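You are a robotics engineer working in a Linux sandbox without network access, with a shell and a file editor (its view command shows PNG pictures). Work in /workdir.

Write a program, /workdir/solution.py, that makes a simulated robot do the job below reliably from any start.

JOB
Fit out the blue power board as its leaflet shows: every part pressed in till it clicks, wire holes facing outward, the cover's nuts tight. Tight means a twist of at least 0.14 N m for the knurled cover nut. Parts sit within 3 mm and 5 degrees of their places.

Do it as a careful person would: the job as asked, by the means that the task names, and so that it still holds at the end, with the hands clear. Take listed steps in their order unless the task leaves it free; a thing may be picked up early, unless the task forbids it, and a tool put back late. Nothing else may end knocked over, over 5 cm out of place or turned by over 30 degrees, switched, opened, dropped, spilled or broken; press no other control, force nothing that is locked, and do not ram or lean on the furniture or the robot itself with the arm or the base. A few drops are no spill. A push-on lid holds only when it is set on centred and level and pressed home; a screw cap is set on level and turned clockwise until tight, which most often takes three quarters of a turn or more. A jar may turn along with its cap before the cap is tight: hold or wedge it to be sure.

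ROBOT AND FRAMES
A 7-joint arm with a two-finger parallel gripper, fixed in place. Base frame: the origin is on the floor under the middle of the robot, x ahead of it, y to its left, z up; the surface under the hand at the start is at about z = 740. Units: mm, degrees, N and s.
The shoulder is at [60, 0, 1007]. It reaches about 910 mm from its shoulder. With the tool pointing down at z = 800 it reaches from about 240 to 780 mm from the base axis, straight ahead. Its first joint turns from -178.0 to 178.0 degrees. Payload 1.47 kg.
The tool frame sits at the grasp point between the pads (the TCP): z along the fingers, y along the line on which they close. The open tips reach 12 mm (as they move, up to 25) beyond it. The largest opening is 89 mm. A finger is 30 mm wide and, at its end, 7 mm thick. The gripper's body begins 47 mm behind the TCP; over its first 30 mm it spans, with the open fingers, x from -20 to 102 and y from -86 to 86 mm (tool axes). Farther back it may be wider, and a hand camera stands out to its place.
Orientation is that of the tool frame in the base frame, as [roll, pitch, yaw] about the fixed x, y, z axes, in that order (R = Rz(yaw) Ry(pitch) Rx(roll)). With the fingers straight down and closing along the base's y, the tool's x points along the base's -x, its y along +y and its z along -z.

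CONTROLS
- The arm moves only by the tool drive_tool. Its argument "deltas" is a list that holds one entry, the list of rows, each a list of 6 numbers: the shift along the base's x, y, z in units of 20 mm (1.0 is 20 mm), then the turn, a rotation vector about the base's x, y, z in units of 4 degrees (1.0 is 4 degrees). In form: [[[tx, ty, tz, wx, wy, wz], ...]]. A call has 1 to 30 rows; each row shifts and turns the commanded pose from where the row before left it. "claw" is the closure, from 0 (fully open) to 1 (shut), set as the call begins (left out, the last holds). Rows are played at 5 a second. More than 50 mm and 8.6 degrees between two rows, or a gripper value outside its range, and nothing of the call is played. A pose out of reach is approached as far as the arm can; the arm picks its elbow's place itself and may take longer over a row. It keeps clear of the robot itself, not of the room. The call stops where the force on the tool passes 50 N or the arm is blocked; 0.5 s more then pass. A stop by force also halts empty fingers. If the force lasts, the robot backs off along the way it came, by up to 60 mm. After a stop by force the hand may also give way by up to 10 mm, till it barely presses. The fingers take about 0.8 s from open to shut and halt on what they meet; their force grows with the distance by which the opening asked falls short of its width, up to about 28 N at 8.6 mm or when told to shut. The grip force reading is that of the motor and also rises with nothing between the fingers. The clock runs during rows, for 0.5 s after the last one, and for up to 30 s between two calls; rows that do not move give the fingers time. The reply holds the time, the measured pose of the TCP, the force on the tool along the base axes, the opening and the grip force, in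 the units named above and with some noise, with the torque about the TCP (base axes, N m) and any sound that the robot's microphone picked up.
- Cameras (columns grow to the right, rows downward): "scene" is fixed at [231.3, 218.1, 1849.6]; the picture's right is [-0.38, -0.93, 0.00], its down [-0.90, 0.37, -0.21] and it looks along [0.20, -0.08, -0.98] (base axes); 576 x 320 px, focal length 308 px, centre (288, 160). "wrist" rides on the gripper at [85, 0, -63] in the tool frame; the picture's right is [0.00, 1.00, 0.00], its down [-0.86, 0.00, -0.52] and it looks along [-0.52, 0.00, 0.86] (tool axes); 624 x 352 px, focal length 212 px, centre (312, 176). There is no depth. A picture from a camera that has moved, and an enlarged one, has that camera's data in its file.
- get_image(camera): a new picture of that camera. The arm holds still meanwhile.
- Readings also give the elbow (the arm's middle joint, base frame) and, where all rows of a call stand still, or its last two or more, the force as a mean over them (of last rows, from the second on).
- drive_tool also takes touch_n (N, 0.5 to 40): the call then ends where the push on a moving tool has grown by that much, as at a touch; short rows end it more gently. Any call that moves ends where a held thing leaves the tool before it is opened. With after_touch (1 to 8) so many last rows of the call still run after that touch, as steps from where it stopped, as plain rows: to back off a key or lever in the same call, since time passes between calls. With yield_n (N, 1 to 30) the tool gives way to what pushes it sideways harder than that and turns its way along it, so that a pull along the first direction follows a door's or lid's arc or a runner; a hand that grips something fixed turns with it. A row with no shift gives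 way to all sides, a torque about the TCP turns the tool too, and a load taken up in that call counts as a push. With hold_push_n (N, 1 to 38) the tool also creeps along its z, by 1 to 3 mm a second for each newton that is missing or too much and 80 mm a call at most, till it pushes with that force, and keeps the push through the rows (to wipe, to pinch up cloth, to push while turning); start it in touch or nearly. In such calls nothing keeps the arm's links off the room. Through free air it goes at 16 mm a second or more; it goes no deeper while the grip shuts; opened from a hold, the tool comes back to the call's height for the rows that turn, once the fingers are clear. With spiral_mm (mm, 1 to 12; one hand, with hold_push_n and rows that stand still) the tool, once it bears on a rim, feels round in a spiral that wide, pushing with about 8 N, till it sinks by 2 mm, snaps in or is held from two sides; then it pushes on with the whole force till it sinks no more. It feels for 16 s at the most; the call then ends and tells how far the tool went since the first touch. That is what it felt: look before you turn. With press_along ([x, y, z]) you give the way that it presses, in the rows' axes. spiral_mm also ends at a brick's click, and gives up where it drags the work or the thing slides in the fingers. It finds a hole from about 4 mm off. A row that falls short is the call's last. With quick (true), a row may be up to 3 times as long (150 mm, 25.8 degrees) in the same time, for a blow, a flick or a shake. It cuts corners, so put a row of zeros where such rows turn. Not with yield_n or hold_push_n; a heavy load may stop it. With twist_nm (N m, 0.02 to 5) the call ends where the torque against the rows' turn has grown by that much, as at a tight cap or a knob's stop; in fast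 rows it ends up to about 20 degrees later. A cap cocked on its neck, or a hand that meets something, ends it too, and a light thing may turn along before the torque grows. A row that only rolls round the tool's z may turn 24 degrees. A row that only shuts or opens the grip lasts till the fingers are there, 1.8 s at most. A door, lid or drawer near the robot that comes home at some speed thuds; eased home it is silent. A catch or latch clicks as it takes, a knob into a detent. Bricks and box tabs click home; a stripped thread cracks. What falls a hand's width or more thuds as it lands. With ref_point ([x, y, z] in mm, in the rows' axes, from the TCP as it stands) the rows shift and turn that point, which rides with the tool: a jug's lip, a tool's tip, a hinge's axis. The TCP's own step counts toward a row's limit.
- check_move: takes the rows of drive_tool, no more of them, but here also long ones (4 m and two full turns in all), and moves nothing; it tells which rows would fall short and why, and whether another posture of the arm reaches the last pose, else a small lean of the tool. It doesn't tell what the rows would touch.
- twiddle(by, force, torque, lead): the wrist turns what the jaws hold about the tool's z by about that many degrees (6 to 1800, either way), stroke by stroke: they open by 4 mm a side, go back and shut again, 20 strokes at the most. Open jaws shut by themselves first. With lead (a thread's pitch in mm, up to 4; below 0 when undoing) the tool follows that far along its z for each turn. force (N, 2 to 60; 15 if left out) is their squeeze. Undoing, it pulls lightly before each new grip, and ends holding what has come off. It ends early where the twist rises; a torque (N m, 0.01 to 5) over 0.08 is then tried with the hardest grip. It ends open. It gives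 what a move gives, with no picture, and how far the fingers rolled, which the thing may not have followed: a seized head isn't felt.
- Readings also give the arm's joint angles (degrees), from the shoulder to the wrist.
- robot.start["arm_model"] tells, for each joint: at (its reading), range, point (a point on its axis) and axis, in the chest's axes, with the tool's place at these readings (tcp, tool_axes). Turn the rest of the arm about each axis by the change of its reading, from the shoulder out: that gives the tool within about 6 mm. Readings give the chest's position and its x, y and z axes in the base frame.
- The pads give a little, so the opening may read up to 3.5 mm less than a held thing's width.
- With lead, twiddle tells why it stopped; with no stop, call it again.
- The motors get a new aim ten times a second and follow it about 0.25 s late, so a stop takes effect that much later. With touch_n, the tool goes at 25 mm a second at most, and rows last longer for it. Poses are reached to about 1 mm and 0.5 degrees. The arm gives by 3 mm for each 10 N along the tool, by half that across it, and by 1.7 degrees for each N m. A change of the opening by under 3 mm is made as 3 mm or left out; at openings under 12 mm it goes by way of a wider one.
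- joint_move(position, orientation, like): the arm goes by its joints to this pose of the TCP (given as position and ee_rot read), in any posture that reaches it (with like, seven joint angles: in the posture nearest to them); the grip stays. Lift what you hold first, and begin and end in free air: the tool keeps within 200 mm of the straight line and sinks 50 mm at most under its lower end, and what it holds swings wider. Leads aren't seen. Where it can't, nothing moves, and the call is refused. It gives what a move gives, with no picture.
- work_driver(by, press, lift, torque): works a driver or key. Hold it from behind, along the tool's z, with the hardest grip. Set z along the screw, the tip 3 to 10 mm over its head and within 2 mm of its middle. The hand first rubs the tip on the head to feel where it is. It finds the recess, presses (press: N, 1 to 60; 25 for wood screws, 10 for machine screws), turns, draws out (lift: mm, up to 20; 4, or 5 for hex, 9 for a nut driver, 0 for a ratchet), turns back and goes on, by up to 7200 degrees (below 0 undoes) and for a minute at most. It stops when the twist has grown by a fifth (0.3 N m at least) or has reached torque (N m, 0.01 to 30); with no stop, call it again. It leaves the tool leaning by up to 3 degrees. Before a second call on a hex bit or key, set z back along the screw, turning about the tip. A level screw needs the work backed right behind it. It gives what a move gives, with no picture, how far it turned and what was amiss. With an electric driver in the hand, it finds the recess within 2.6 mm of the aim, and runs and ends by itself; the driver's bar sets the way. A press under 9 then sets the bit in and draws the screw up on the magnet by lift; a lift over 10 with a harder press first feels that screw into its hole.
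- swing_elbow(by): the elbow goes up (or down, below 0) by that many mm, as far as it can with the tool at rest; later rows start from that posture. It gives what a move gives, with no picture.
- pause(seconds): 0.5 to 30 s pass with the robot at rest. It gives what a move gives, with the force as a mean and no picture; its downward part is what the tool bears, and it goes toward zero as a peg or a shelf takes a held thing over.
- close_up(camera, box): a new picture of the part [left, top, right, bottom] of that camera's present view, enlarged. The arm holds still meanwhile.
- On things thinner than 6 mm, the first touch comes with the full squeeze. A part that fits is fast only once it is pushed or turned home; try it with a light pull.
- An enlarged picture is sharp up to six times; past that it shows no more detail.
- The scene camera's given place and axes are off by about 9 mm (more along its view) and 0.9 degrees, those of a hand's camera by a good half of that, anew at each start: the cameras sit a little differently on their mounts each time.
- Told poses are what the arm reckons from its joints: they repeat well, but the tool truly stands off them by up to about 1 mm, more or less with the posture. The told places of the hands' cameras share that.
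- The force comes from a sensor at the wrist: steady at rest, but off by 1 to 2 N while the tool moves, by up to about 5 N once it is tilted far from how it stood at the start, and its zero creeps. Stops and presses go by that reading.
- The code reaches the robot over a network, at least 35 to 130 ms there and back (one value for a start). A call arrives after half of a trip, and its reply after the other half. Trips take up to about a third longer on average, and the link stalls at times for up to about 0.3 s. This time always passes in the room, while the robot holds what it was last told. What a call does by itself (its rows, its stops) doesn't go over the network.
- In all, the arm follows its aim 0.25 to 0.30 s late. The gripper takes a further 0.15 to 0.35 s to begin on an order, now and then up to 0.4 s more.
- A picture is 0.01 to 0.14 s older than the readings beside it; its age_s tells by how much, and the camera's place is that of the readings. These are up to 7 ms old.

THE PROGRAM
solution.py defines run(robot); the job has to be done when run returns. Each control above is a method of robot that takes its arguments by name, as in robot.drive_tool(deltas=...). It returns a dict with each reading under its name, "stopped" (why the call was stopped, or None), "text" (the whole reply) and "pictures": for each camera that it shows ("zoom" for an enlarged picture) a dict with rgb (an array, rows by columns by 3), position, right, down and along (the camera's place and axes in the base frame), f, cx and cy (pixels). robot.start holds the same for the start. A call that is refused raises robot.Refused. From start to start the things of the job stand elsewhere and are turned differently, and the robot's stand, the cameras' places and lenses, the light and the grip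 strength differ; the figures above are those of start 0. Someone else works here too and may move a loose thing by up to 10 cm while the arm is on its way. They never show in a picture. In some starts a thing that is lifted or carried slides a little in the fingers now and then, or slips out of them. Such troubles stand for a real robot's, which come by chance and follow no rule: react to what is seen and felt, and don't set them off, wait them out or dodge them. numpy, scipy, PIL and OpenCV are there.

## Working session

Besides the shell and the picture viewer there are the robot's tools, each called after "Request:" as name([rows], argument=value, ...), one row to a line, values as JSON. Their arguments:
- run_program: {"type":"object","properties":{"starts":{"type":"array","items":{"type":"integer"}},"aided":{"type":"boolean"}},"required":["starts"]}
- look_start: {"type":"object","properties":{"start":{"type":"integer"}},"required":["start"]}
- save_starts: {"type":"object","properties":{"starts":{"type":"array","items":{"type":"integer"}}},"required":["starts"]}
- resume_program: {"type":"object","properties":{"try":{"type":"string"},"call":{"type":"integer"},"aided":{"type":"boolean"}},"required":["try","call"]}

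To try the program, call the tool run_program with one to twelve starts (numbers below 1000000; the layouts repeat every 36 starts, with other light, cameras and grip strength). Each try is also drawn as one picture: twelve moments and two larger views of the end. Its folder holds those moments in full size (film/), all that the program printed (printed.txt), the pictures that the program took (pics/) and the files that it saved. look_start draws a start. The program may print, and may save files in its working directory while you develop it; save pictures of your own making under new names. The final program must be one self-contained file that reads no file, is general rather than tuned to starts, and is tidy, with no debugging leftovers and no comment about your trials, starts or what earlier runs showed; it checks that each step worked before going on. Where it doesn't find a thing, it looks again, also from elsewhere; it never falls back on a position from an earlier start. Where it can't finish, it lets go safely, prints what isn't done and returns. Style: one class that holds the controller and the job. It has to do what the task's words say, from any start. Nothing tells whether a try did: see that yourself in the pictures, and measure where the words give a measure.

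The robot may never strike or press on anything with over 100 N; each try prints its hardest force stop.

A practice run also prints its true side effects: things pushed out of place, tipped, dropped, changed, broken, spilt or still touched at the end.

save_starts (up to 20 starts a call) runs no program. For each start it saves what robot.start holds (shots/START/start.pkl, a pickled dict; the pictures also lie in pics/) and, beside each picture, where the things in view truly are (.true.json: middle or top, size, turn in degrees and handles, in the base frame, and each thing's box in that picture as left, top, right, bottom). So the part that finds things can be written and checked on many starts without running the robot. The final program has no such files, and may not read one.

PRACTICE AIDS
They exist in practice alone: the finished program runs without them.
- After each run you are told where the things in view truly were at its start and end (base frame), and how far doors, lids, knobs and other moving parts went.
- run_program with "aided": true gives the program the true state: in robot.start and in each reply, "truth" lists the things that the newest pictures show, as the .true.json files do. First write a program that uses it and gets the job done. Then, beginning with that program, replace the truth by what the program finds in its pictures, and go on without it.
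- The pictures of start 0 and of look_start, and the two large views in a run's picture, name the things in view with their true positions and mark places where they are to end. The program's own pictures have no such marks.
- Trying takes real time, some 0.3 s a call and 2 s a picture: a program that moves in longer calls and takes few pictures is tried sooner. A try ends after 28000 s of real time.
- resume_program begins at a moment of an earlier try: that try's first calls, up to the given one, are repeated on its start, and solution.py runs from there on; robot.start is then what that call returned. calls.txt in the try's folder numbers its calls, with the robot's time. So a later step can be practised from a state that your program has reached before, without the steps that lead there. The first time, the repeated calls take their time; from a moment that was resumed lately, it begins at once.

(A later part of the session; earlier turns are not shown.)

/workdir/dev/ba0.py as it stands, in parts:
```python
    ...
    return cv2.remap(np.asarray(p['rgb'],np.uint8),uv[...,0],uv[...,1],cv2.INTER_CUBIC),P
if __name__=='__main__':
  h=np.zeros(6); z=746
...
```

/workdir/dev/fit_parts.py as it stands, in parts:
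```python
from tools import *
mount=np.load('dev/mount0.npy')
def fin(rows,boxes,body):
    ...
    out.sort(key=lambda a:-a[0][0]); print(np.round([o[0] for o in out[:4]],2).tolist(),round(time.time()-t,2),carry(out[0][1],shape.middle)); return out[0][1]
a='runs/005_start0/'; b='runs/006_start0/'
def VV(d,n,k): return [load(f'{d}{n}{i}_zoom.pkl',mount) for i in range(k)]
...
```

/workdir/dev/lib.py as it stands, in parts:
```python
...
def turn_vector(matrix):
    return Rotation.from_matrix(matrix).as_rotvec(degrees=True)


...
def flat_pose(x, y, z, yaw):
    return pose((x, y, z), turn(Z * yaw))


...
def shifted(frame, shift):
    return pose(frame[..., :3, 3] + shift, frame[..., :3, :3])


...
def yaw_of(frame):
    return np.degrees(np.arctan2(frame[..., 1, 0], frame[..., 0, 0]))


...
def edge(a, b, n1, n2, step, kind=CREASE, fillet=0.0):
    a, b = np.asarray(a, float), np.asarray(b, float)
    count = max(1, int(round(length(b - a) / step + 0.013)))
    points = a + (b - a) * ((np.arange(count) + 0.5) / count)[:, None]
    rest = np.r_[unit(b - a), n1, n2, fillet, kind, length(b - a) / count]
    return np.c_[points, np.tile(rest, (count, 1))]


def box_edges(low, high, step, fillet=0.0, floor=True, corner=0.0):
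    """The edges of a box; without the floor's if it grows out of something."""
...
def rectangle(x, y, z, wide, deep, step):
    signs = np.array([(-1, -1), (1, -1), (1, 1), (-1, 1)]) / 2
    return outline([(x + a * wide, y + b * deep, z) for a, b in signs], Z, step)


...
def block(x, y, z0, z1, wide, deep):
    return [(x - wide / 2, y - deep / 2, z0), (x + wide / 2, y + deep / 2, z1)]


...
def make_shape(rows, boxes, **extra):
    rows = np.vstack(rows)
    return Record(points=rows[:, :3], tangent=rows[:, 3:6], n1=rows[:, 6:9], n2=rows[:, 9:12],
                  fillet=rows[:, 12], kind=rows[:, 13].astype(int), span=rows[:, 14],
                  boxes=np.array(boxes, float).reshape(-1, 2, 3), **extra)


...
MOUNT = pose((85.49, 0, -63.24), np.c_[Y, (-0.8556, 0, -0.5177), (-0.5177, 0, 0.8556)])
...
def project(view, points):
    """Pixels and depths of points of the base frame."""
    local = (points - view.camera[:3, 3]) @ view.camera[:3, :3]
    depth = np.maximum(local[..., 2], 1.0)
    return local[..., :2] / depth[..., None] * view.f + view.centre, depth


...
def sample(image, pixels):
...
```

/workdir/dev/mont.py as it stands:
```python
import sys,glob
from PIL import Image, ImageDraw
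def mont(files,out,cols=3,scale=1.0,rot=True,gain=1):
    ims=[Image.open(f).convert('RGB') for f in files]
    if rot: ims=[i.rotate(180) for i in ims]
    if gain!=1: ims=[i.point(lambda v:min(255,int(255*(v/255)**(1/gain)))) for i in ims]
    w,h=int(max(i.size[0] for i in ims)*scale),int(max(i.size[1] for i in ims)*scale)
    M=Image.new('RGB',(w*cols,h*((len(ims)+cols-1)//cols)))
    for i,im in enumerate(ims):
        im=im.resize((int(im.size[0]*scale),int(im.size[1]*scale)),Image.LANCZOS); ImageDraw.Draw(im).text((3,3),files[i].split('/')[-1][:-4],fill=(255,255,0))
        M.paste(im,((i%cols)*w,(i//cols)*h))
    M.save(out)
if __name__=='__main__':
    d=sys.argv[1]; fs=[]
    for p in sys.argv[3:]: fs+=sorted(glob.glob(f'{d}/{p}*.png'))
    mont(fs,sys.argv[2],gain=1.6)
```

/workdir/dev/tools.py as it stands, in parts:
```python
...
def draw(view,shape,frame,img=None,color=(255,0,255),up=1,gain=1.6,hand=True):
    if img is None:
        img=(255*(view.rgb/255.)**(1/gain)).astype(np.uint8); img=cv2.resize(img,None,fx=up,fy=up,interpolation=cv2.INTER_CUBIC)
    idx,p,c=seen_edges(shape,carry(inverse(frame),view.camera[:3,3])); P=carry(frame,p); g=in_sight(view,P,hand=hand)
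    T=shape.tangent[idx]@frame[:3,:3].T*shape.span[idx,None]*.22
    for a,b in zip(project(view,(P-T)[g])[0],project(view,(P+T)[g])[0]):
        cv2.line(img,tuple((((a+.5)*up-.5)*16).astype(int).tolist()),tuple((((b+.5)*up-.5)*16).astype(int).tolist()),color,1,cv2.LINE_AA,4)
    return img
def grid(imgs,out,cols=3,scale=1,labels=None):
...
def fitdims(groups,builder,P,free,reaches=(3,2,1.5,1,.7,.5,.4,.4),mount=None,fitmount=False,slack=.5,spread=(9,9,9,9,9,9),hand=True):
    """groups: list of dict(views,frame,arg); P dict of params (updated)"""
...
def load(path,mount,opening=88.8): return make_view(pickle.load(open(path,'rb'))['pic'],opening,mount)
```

View /workdir/pics/a.png

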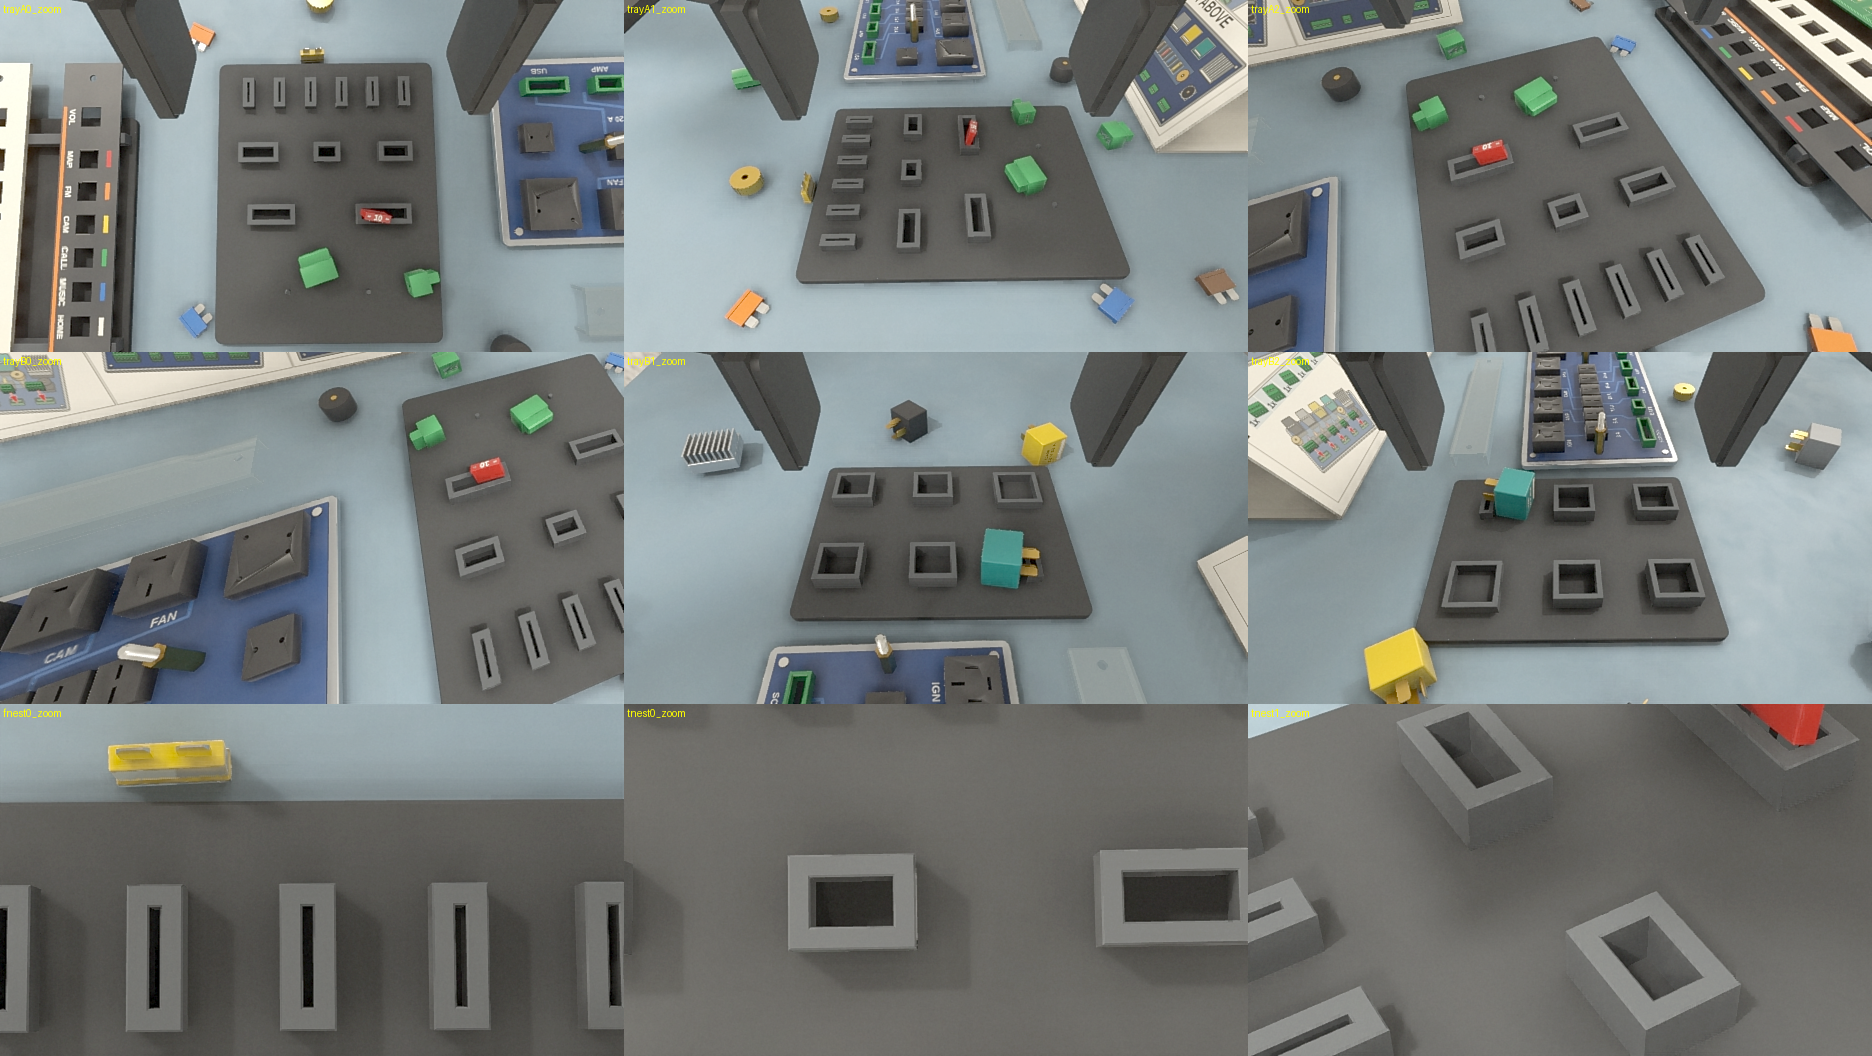

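```bash
cd /workdir && cat > dev/ortho.py <<'E'
from tools import *
mount=np.load('dev/mount0.npy')
def ortho(v,c,z,half=130,s=3):
    xs=c[0]+half-np.arange(2*half*s)/s; ys=c[1]+half-np.arange(2*half*s)/s
    P=np.stack([*np.meshgrid(xs,ys,indexing='ij'),np.full((len(xs),len(ys)),z)],-1)
    im=sample(v.rgb,project(v,P)[0]); im=(255*(im/255.)**(1/1.8)).astype(np.uint8).copy()
    for k in range(0,2*half+1,20):
        cv2.line(im,(k*s,0),(k*s,8),(255,0,0)); cv2.line(im,(0,k*s),(8,k*s),(255,0,0))
        cv2.putText(im,str(int(c[1]+half-k)),(k*s-12,20),0,.35,(255,255,0)); cv2.putText(im,str(int(c[0]+half-k)),(10,k*s+4),0,.35,(255,255,0))
    return im
if __name__=='__main__':
    d='runs/006_start0/'
    grid([ortho(load(d+'trayA0_zoom.pkl',mount),(570,-210),754),ortho(load(d+'trayB2_zoom.pkl',mount),(570,270),758)],'pics/a.png',2)
E
python3 dev/ortho.py
```

```text
(no output)
```

View /workdir/pics/a.png

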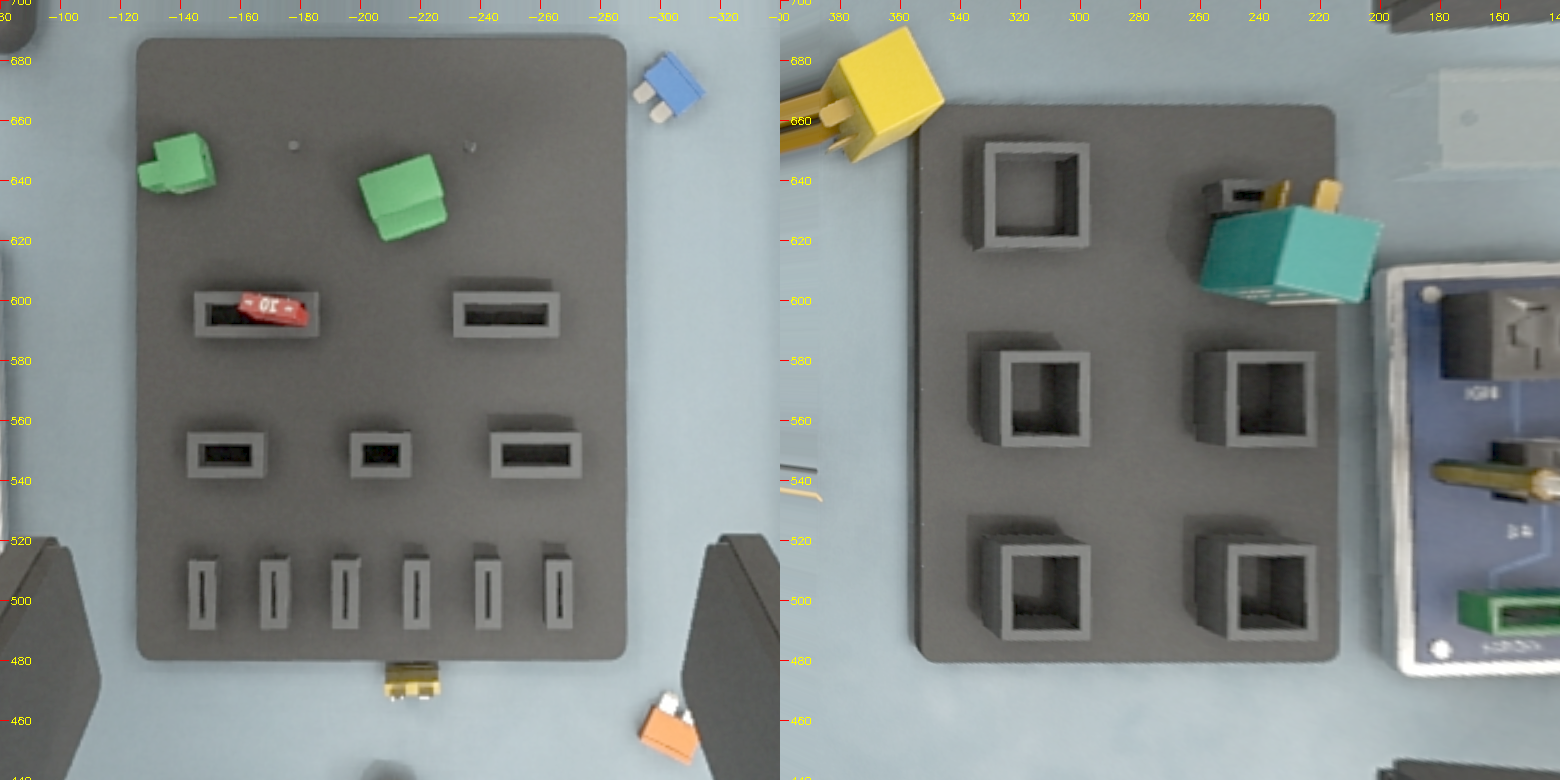

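```bash
cd /workdir && cat > dev/fit_trays.py <<'E'
from tools import *
mount=np.load('dev/mount0.npy')
d='runs/006_start0/'
def nest(rows,boxes,x,y,z0,z1,w,dp,wall,st=2.5):
    b=block(x,y,z0,z1,w+2*wall,dp+2*wall); rows.append(box_edges(*b,st,floor=False)); rows.append(rectangle(x,y,z1,w,dp,st)); boxes.append(b)
def trayA(P):
    p=Record(**P); b=block(0,0,0,p.h,p.w,p.d); rows=[box_edges(*b,4,corner=7,fillet=.5)]; boxes=[b]
    for i in range(6): nest(rows,boxes,p.f0+i*p.fp,p.fv,p.h,p.fz,p.fw,p.fl,p.fwall)
    for n,u,v in[(3,p.u3,p.v1),(2,p.u2,p.v1),(4,p.u4,p.v1),(6,p.u6,p.v2),(5,p.u5,p.v2)]: nest(rows,boxes,u,v,p.h,p.tz,p.tl+5.08*n,p.td,p.twall)
    return make_shape(rows,boxes)
def trayB(P):
    p=Record(**P); b=block(0,0,0,p.h,p.w,p.d); rows=[box_edges(*b,4,corner=7,fillet=.5)]; boxes=[b]
    for u in(p.u0,p.u1):
        for v in(p.v0,p.v1): nest(rows,boxes,u,v,p.h,p.rz,p.rw,p.rd,p.wall)
    nest(rows,boxes,p.mu,p.mv,p.h,p.mz,p.mw,p.md,p.wall); nest(rows,boxes,p.zu,p.zv,p.h,p.zz,p.zw,p.zd,p.wall)
    return make_shape(rows,boxes)
V=[load(f'{d}{n}_zoom.pkl',mount) for n in ['trayA0','trayA1','trayA2','trayB0']+[f'{a}{k}' for a in('fnest','tnest') for k in range(4)]]
P=dict(h=6,w=170,d=214,f0=-60,fp=24,fv=-82,fz=13,fw=2,fl=16,fwall=3.4,u3=-52,u2=0,u4=52,u6=-42,u5=42,v1=-35,v2=11,tz=14,tl=3,td=8.3,twall=3.4)
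g=dict(views=V,frame=flat_pose(584,-207,740,-90),spread=(9,9,.05,.05,.05,9))
fitdims([g],trayA,P,[],reaches=(3,2)); fitdims([g],trayA,P,list(P),reaches=(3,2.5,2,2,1.5,1.5,1,1,.7,.5,.4,.4))
print(g['frame'][:3,3],yaw_of(g['frame']))
ims=[draw(V[i],trayA(P),shifted(g['frame'],g['drift'][i]))[::-1,::-1] for i in [0,1,2,5,9,10]]
V=[load(f'{d}{n}_zoom.pkl',mount) for n in ['trayB1','trayB2']]
P=dict(h=6,w=152,d=196,u0=-37.5,u1=37.5,v0=-70,v1=-6,rz=18,rw=23,rd=25,wall=3.4,mu=-37.5,mv=62,mz=12.5,mw=28,md=28,zu=37.5,zv=62,zz=12,zw=15,zd=4)
g=dict(views=V,frame=flat_pose(573,274,740,-90),spread=(9,9,.05,.05,.05,9))
fitdims([g],trayB,P,[],reaches=(3,2)); fitdims([g],trayB,P,list(P),reaches=(4,3,2.5,2,2,1.5,1.5,1,1,.7,.5,.4,.4))
print(g['frame'][:3,3],yaw_of(g['frame']))
ims+=[draw(V[i],trayB(P),shifted(g['frame'],g['drift'][i]))[::-1,::-1] for i in [0,1]]
grid(ims,'pics/a.png')
E
python3 dev/fit_trays.py; python3 dev/mont.py runs/005_start0 pics/b.png fing; python3 dev/mont.py runs/006_start0 pics/c.png cov stud modlow
```

```text
med res 0.319 {}
med res 0.07 {'h': 4.14, 'w': 169.63, 'd': 215.44, 'f0': -59.75, 'fp': 23.94, 'fv': -81.79, 'fz': 12.21, 'fw': 1.66, 'fl': 15.82, 'fwall': 3.58, 'u3': -51.73, 'u2': 0.07, 'u4': 51.96, 'u6': -41.83, 'u5': 42.0, 'v1': -34.88, 'v2': 11.94, 'tz': 13.27, 'tl': 2.74, 'td': 7.76, 'twall': 3.63}
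[ 582.67 -206.46  739.99] -89.98596485427046
med res 0.467 {}
med res 0.091 {'h': 4.89, 'w': 151.96, 'd': 198.82, 'u0': -36.61, 'u1': 39.11, 'v0': -69.69, 'v1': -4.95, 'rz': 17.46, 'rw': 22.43, 'rd': 24.34, 'wall': 3.83, 'mu': -36.8, 'mv': 62.82, 'mz': 13.13, 'mw': 28.46, 'md': 24.68, 'zu': 38.59, 'zv': 62.37, 'zz': 12.73, 'zw': 15.64, 'zd': 3.27}
[572.31 274.12 739.99] -89.99661276802145
```

View /workdir/pics/a.png

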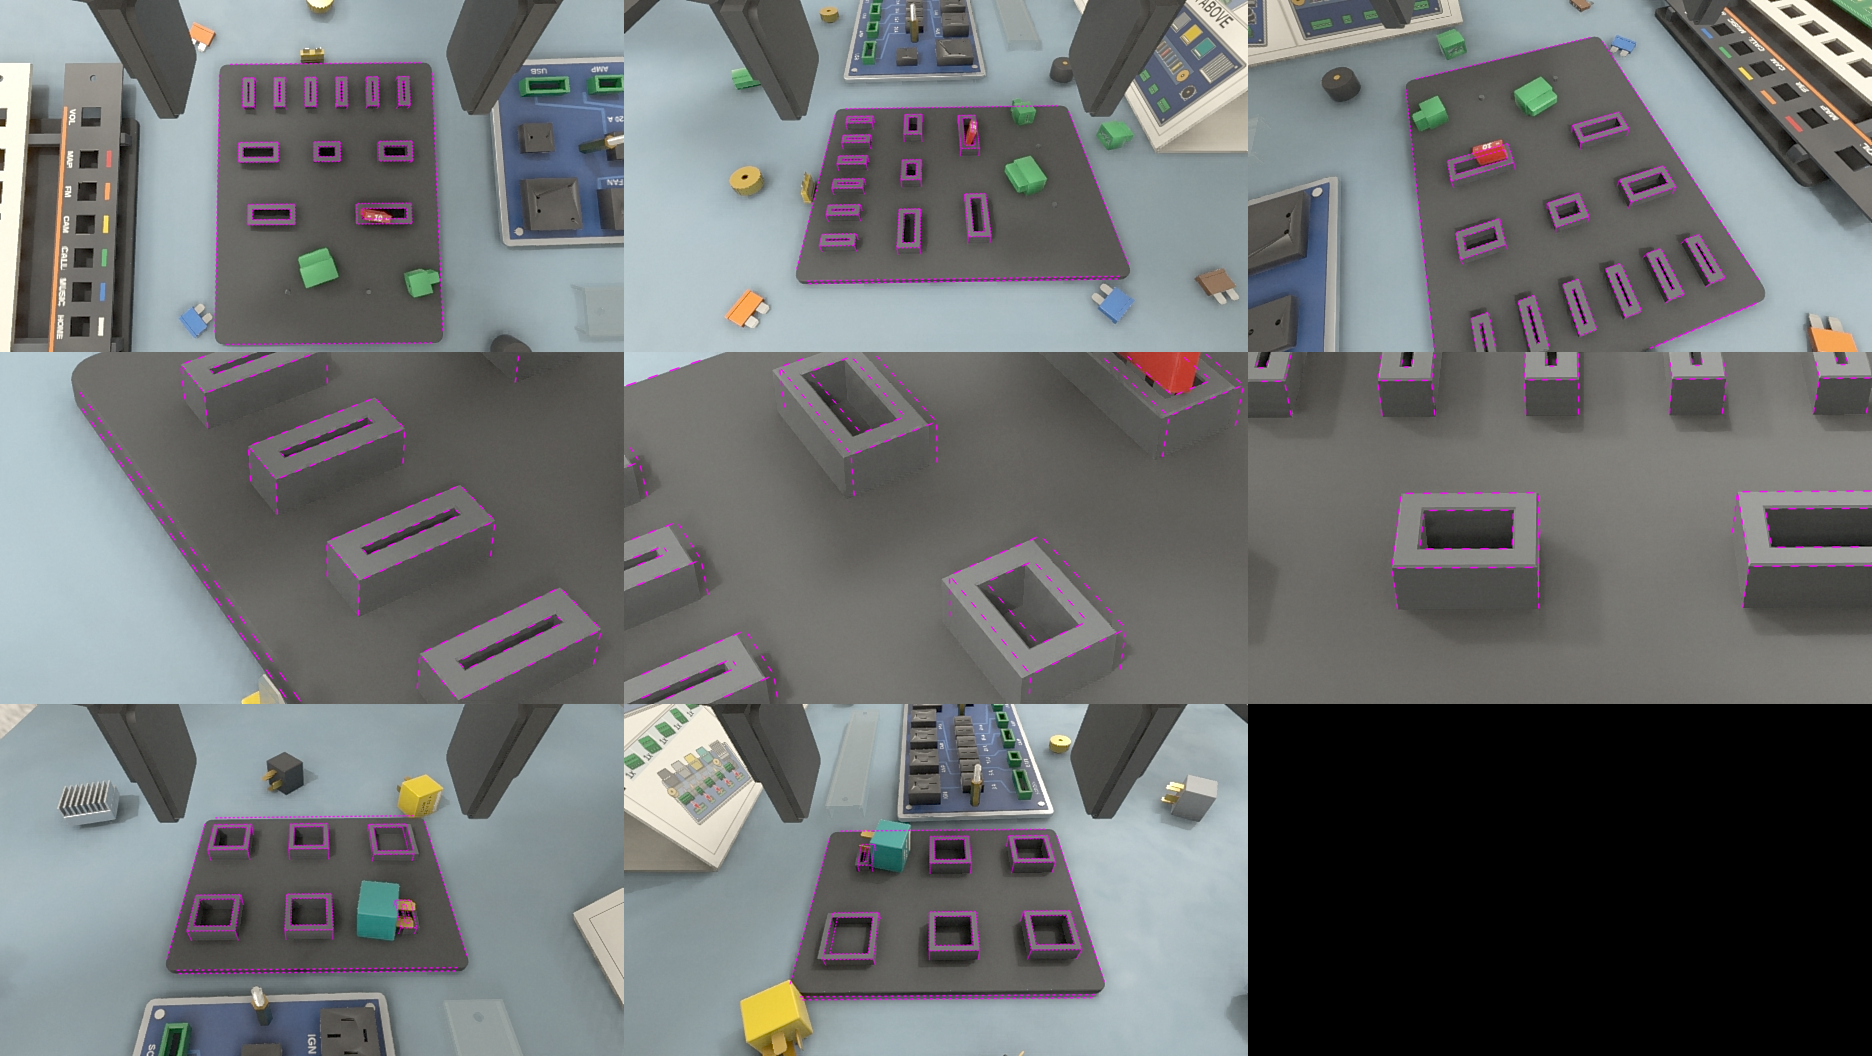

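View /workdir/pics/b.png

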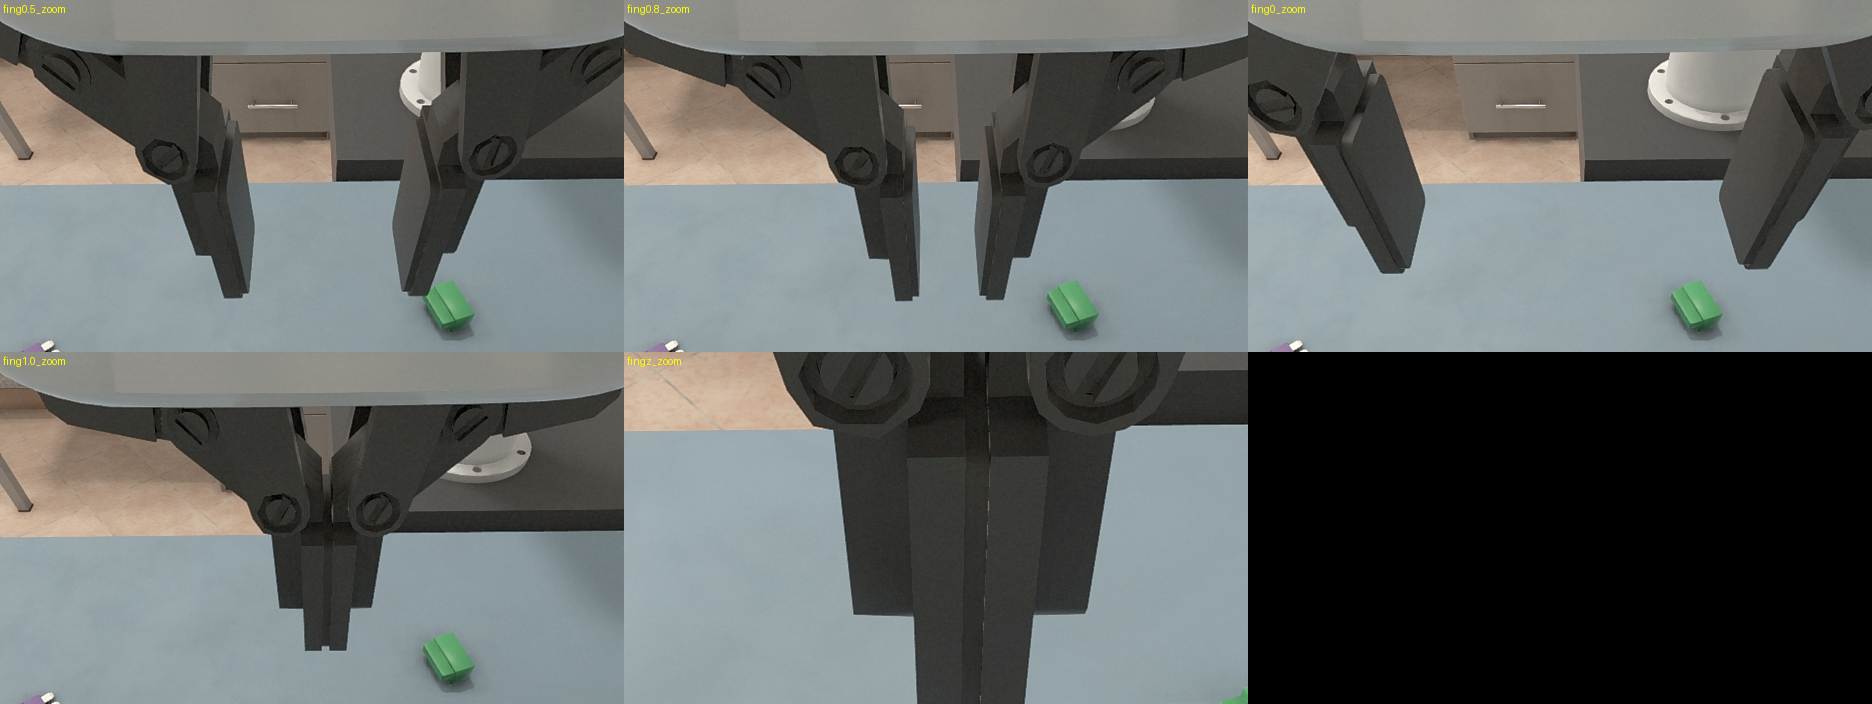

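View /workdir/pics/c.png

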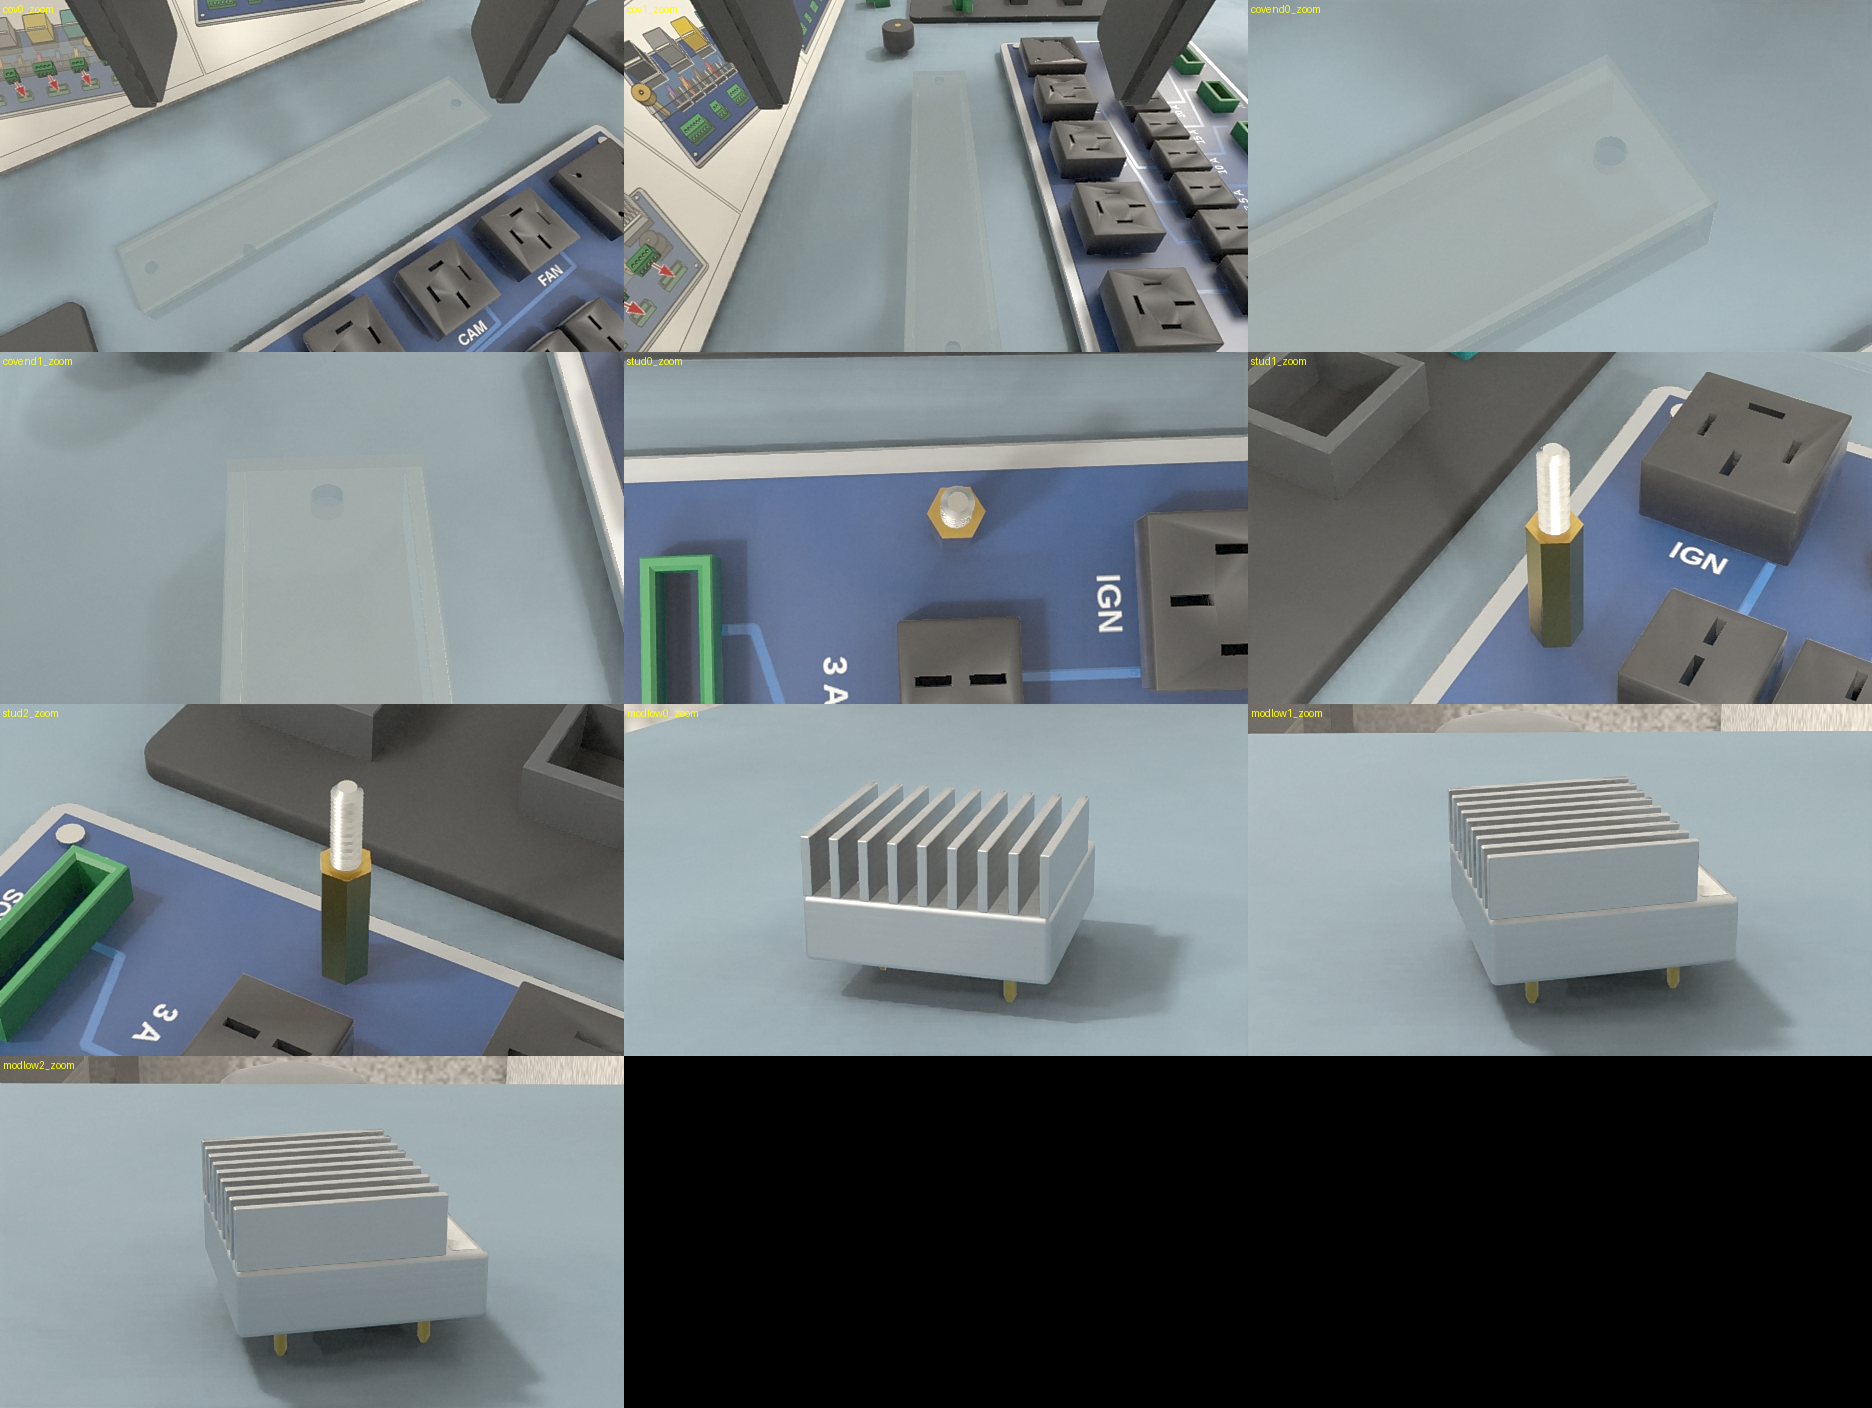

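```bash
cd /workdir && cat runs/005_start0/printed.txt | head -30; cat > dev/fit_fing.py <<'E'
from tools import *
import tools
mount=np.load('dev/mount0.npy')
def tipz(w): return np.sqrt(55**2-(w/2-9)**2)-29.9
def fing(P,w):
    p=Record(**P); t=tipz(w); rows=[]; boxes=[]
    for s in(-1,1):
        y=lambda d:s*(w/2+d)
        # pad face: far edge, near edge, end edge
        rows.append(edge((-p.px,y(p.py),t-32),(-p.px,y(p.py),t-5),-X,-s*Y,1.5))
        rows.append(edge((-11,y(p.py),t-p.pz),(11,y(p.py),t-p.pz),Z,-s*Y,1.5))
        rows.append(edge((p.px,y(p.py),t-32),(p.px,y(p.py),t-5),X,-s*Y,1.5))
        rows.append(edge((p.bx,y(p.by),t-9),(p.bx,y(p.by),t-4),X,s*Y,1.5))
        rows.append(edge((p.bx,y(p.by),t-32),(p.bx,y(p.by),t-12),X,s*Y,1.5))
        rows.append(edge((p.rx,y(p.ry),t-28),(p.rx,y(p.ry),t-14),X,s*Y,1.5))
        rows.append(edge((p.rx,y(8),t-p.rz),(p.rx,y(11),t-p.rz),X,Z,1.5))
        rows.append(edge((p.bx-1,y(2.5),t-p.tz),(p.bx-1,y(5.5),t-p.tz),X,Z,1))
    return make_shape(rows,[])
d='runs/005_start0/'
G=[]
for n,w in[('0',88.8),('0.5',44.8),('0.8',17.6)]:
    v=load(f'{d}fing{n}_zoom.pkl',mount); G.append(dict(views=[v],frame=v.tool.copy(),arg=(w,),spread=(.01,)*6,slack=.01))
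P=dict(px=15,py=0,pz=1,bx=16,by=6.5,rx=8,ry=12,rz=10,tz=.5)
ims=[draw(g['views'][0],fing(P,*g['arg']),g['frame'],up=1,gain=2.2)[::-1,::-1] for g in G]
mount=fitdims(G,fing,P,['px','pz','bx','by','rx','ry','rz','tz'],mount=mount,fitmount=True,reaches=(2,1.5,1,1,.7,.5,.4,.3,.3))
print(mount[:3,3],turn_vector(mount[:3,:3]@MOUNT[:3,:3].T))
ims+=[draw(g['views'][0],fing(P,*g['arg']),g['frame'],up=1,gain=2.2)[::-1,::-1] for g in G]
grid(ims,'pics/a.png')
E
python3 dev/fit_fing.py; python3 -c "
import pickle
s=pickle.load(open('shots/0/start.pkl','rb')); print(s.keys()); print(s['arm_model'])"
```

```text
clock: 23.9
position: [450.1, -0.4, 950.4]
ee_rot: [180.0, -0.2, -0.1]
wrist_force: [-0.2, 0.6, -0.2]
ft_torque: [-0.09, -0.02, 0.0]
grip_width: 88.8
gripper_force: 0.0
joint angles: [0.2, -14.3, -0.2, 134.7, -0.1, 59.3, 0.1]
elbow: [38.9, 0.2, 1304.0]
chest position: [-0.1, -0.1, 1007.1]
chest axes: [[1.0, 0.0, 0.0], [0.0, 1.0, 0.0], [0.0, 0.0, 1.0]]
grey -100 [344.3, 166.2, 824.1] [-179.9, 0.0, -99.9] [-0.8, -13.9, 32.8, 156.2, 12.7, 36.2, 120.9]
grey 0 [346.4, 166.4, 824.0] [180.0, 0.0, 0.1] [12.4, -12.1, 18.7, 155.9, 6.5, 35.7, 25.3]
grey 100 [345.2, 166.4, 824.1] [179.8, 0.1, 100.1] [24.6, -11.9, 6.0, 156.3, 1.9, 35.3, -71.2]
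mod -100 [366.7, 361.2, 823.5] [179.7, 0.4, -100.2] [17.5, 15.2, 32.5, 126.6, -11.8, 40.9, 158.2]
mod 0 [367.4, 363.0, 823.9] [-179.8, 0.0, 0.3] [0.5, 20.4, 50.4, 125.6, -22.8, 43.3, 65.9]
mod 100 [366.4, 361.7, 823.8] [179.9, -0.3, 99.8] [-14.4, 31.3, 67.3, 124.5, -39.0, 49.2, -22.6]
five -100 [380.3, -76.2, 815.8] [179.7, 0.5, -100.3] [-44.4, -11.9, 32.4, 156.2, 12.0, 34.8, 77.7]
five 0 [379.6, -76.0, 817.0] [-179.9, -0.3, 0.5] [-29.5, -11.3, 17.0, 156.9, 6.2, 33.8, -18.6]
five 100 [380.2, -74.8, 816.7] [180.0, -0.2, 100.0] [-19.9, -10.7, 7.0, 156.6, 2.7, 34.1, -115.3]
nut -100 [438.7, 59.6, 816.5] [179.7, 0.0, -99.8] [-40.1, -1.1, 49.1, 145.8, 1.5, 35.1, 107.6]
nut 0 [437.2, 59.2, 815.9] [-179.9, 0.3, 0.0] [-35.1, -1.1, 44.0, 146.1, 1.6, 35.0, 7.6]
nut 100 [438.4, 59.5, 816.3] [-179.6, 0.0, 100.0] [-30.8, -0.7, 39.8, 145.7, 0.9, 35.2, -91.7]
orange -100 [452.7, -309.3, 812.1] [179.8, 0.3, -100.0] [-60.5, 20.1, 23.0, 120.4, -11.4, 41.8, 69.8]
orange 0 [451.4, -309.4, 812.3] [180.0, 0.0, 0.2] [-77.6, 23.9, 40.8, 120.4, -22.6, 43.4, -22.6]
orange 100 [451.5, -309.1, 812.7] [-179.9, 0.0, 100.0] [-93.0, 33.1, 58.7, 119.0, -38.2, 49.2, -111.9]
purple -100 [356.0, -324.7, 812.3] [179.9, 0.0, -100.0] [-74.9, 10.1, 27.1, 134.4, -7.9, 37.0, 58.2]
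purple 0 [356.5, -325.0, 812.5] [179.9, -0.2, 0.5] [-91.0, 12.3, 43.1, 134.3, -13.7, 37.3, -38.1]
purple 100 [356.5, -325.7, 812.1] [179.8, 0.1, 99.8] [-107.7, 18.3, 59.8, 133.6, -25.0, 39.5, -129.3]
clock: 108.1
med res 0.034 {'px': 14.61, 'pz': 0.6, 'bx': 15.72, 'by': 6.91, 'rx': 7.42, 'ry': 12.33, 'rz': 10.49, 'tz': 0.39}
[ 89.93   3.88 -75.99] [-0.45 -0.26  0.53]
dict_keys(['stopped', 'text', 'clock', 'position', 'ee_rot', 'wrist_force', 'ft_torque', 'grip_width', 'gripper_force', 'joint angles', 'elbow', 'chest position', 'chest axes', 'pictures', 'arm_model'])
{'at': [-26.01, 0.95, -1.37, 111.15, 0.04, 67.88, 152.62], 'range': [[-175.0, 175.0], [-116.0, 118.0], [-175.0, 175.0], [-3.0, 181.0], [-175.0, 175.0], [-95.0, 178.0], [-175.0, 175.0]], 'point': [[60.0, 0.0, 0.0], [60.0, 0.0, 0.0], [64.4, -2.1, 293.0], [111.0, -26.3, 292.1], [418.7, -185.6, 235.1], [418.7, -185.6, 235.1], [486.2, -220.6, 138.1]], 'axis': [[0.0, 0.0, 1.0], [0.4386, 0.8987, 0.0], [0.0149, -0.0073, 0.9999], [0.4599, 0.888, -0.0004], [0.8227, -0.4262, -0.3762], [0.4601, 0.8879, 0.0002], [0.0005, 0.0, -1.0]], 'slides': [False, False, False, False, False, False, False], 'tcp': [486.3, -220.6, -11.7], 'tool_axes': [[-1.0, 0.0003, -0.0005], [0.0003, 1.0, 0.0], [0.0005, 0.0, -1.0]]}
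```

View /workdir/pics/a.png

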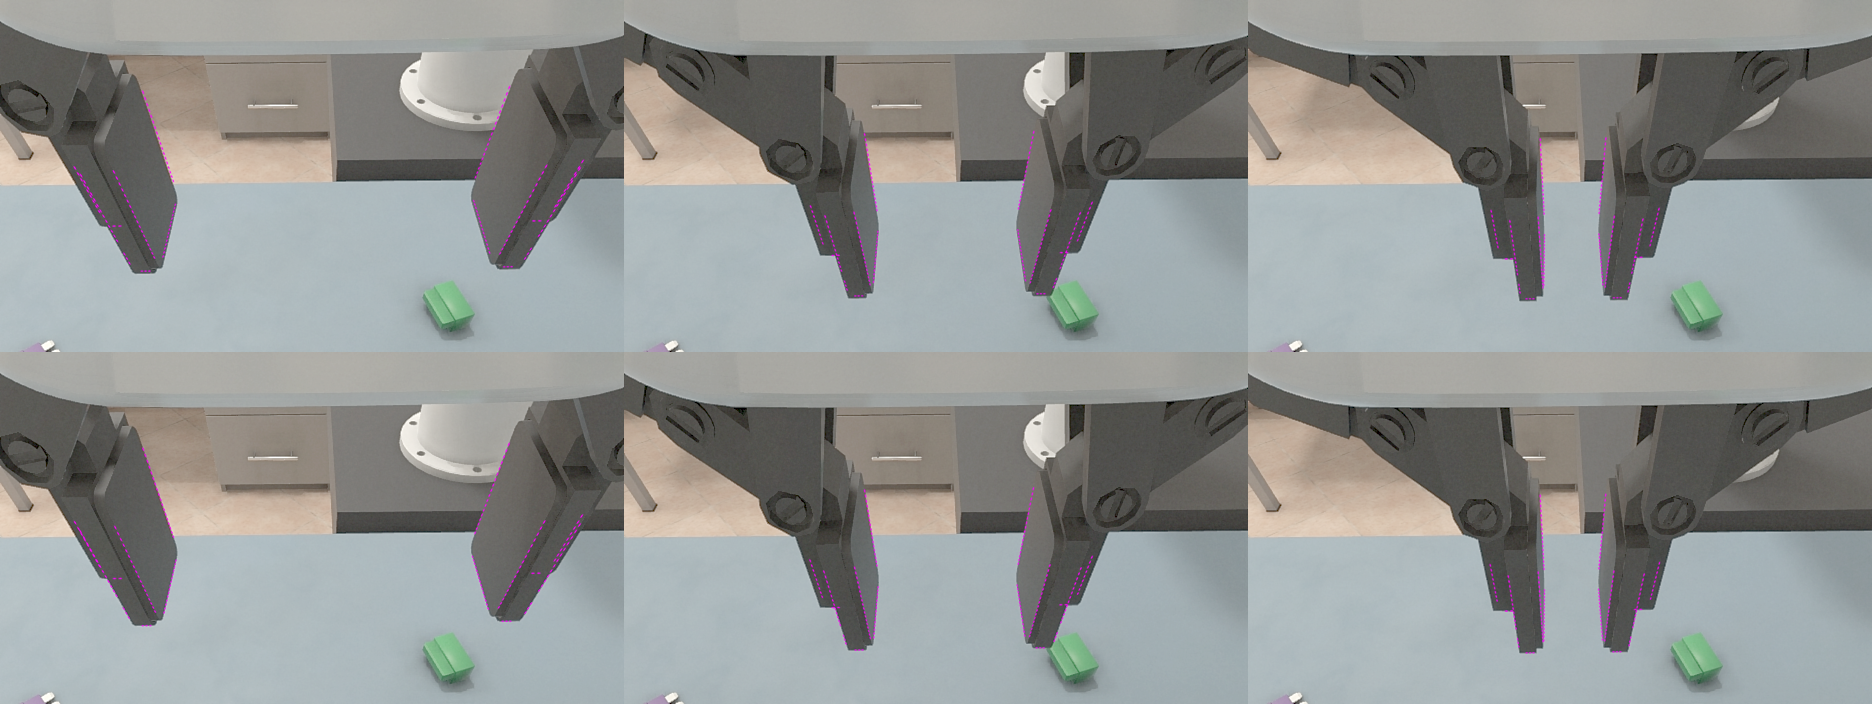

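```bash
cd /workdir && cat > /tmp/m.py <<'E'
import sys; sys.path.insert(0,'/workdir/dev')
from tools import *
a='runs/005_start0/'; b='runs/006_start0/'
fs=[b+f'four{k}' for k in range(4)]+[b+f'two{k}' for k in range(4)]+[a+f'grey{k}' for k in range(3)]+[a+'nut0',a+'nut1',a+'orange0',a+'orange1',b+'modsock0',b+'buzsock0',b+'buz1']
ims=[(255*(cv2.imread(f+'_zoom.png')[::-1,::-1,::-1][20:-20,156:-156]/255.)**(1/1.4)).astype(np.uint8) for f in fs]
grid(ims,'pics/a.png',6)
E
python3 /tmp/m.py
```

```text
(no output)
```

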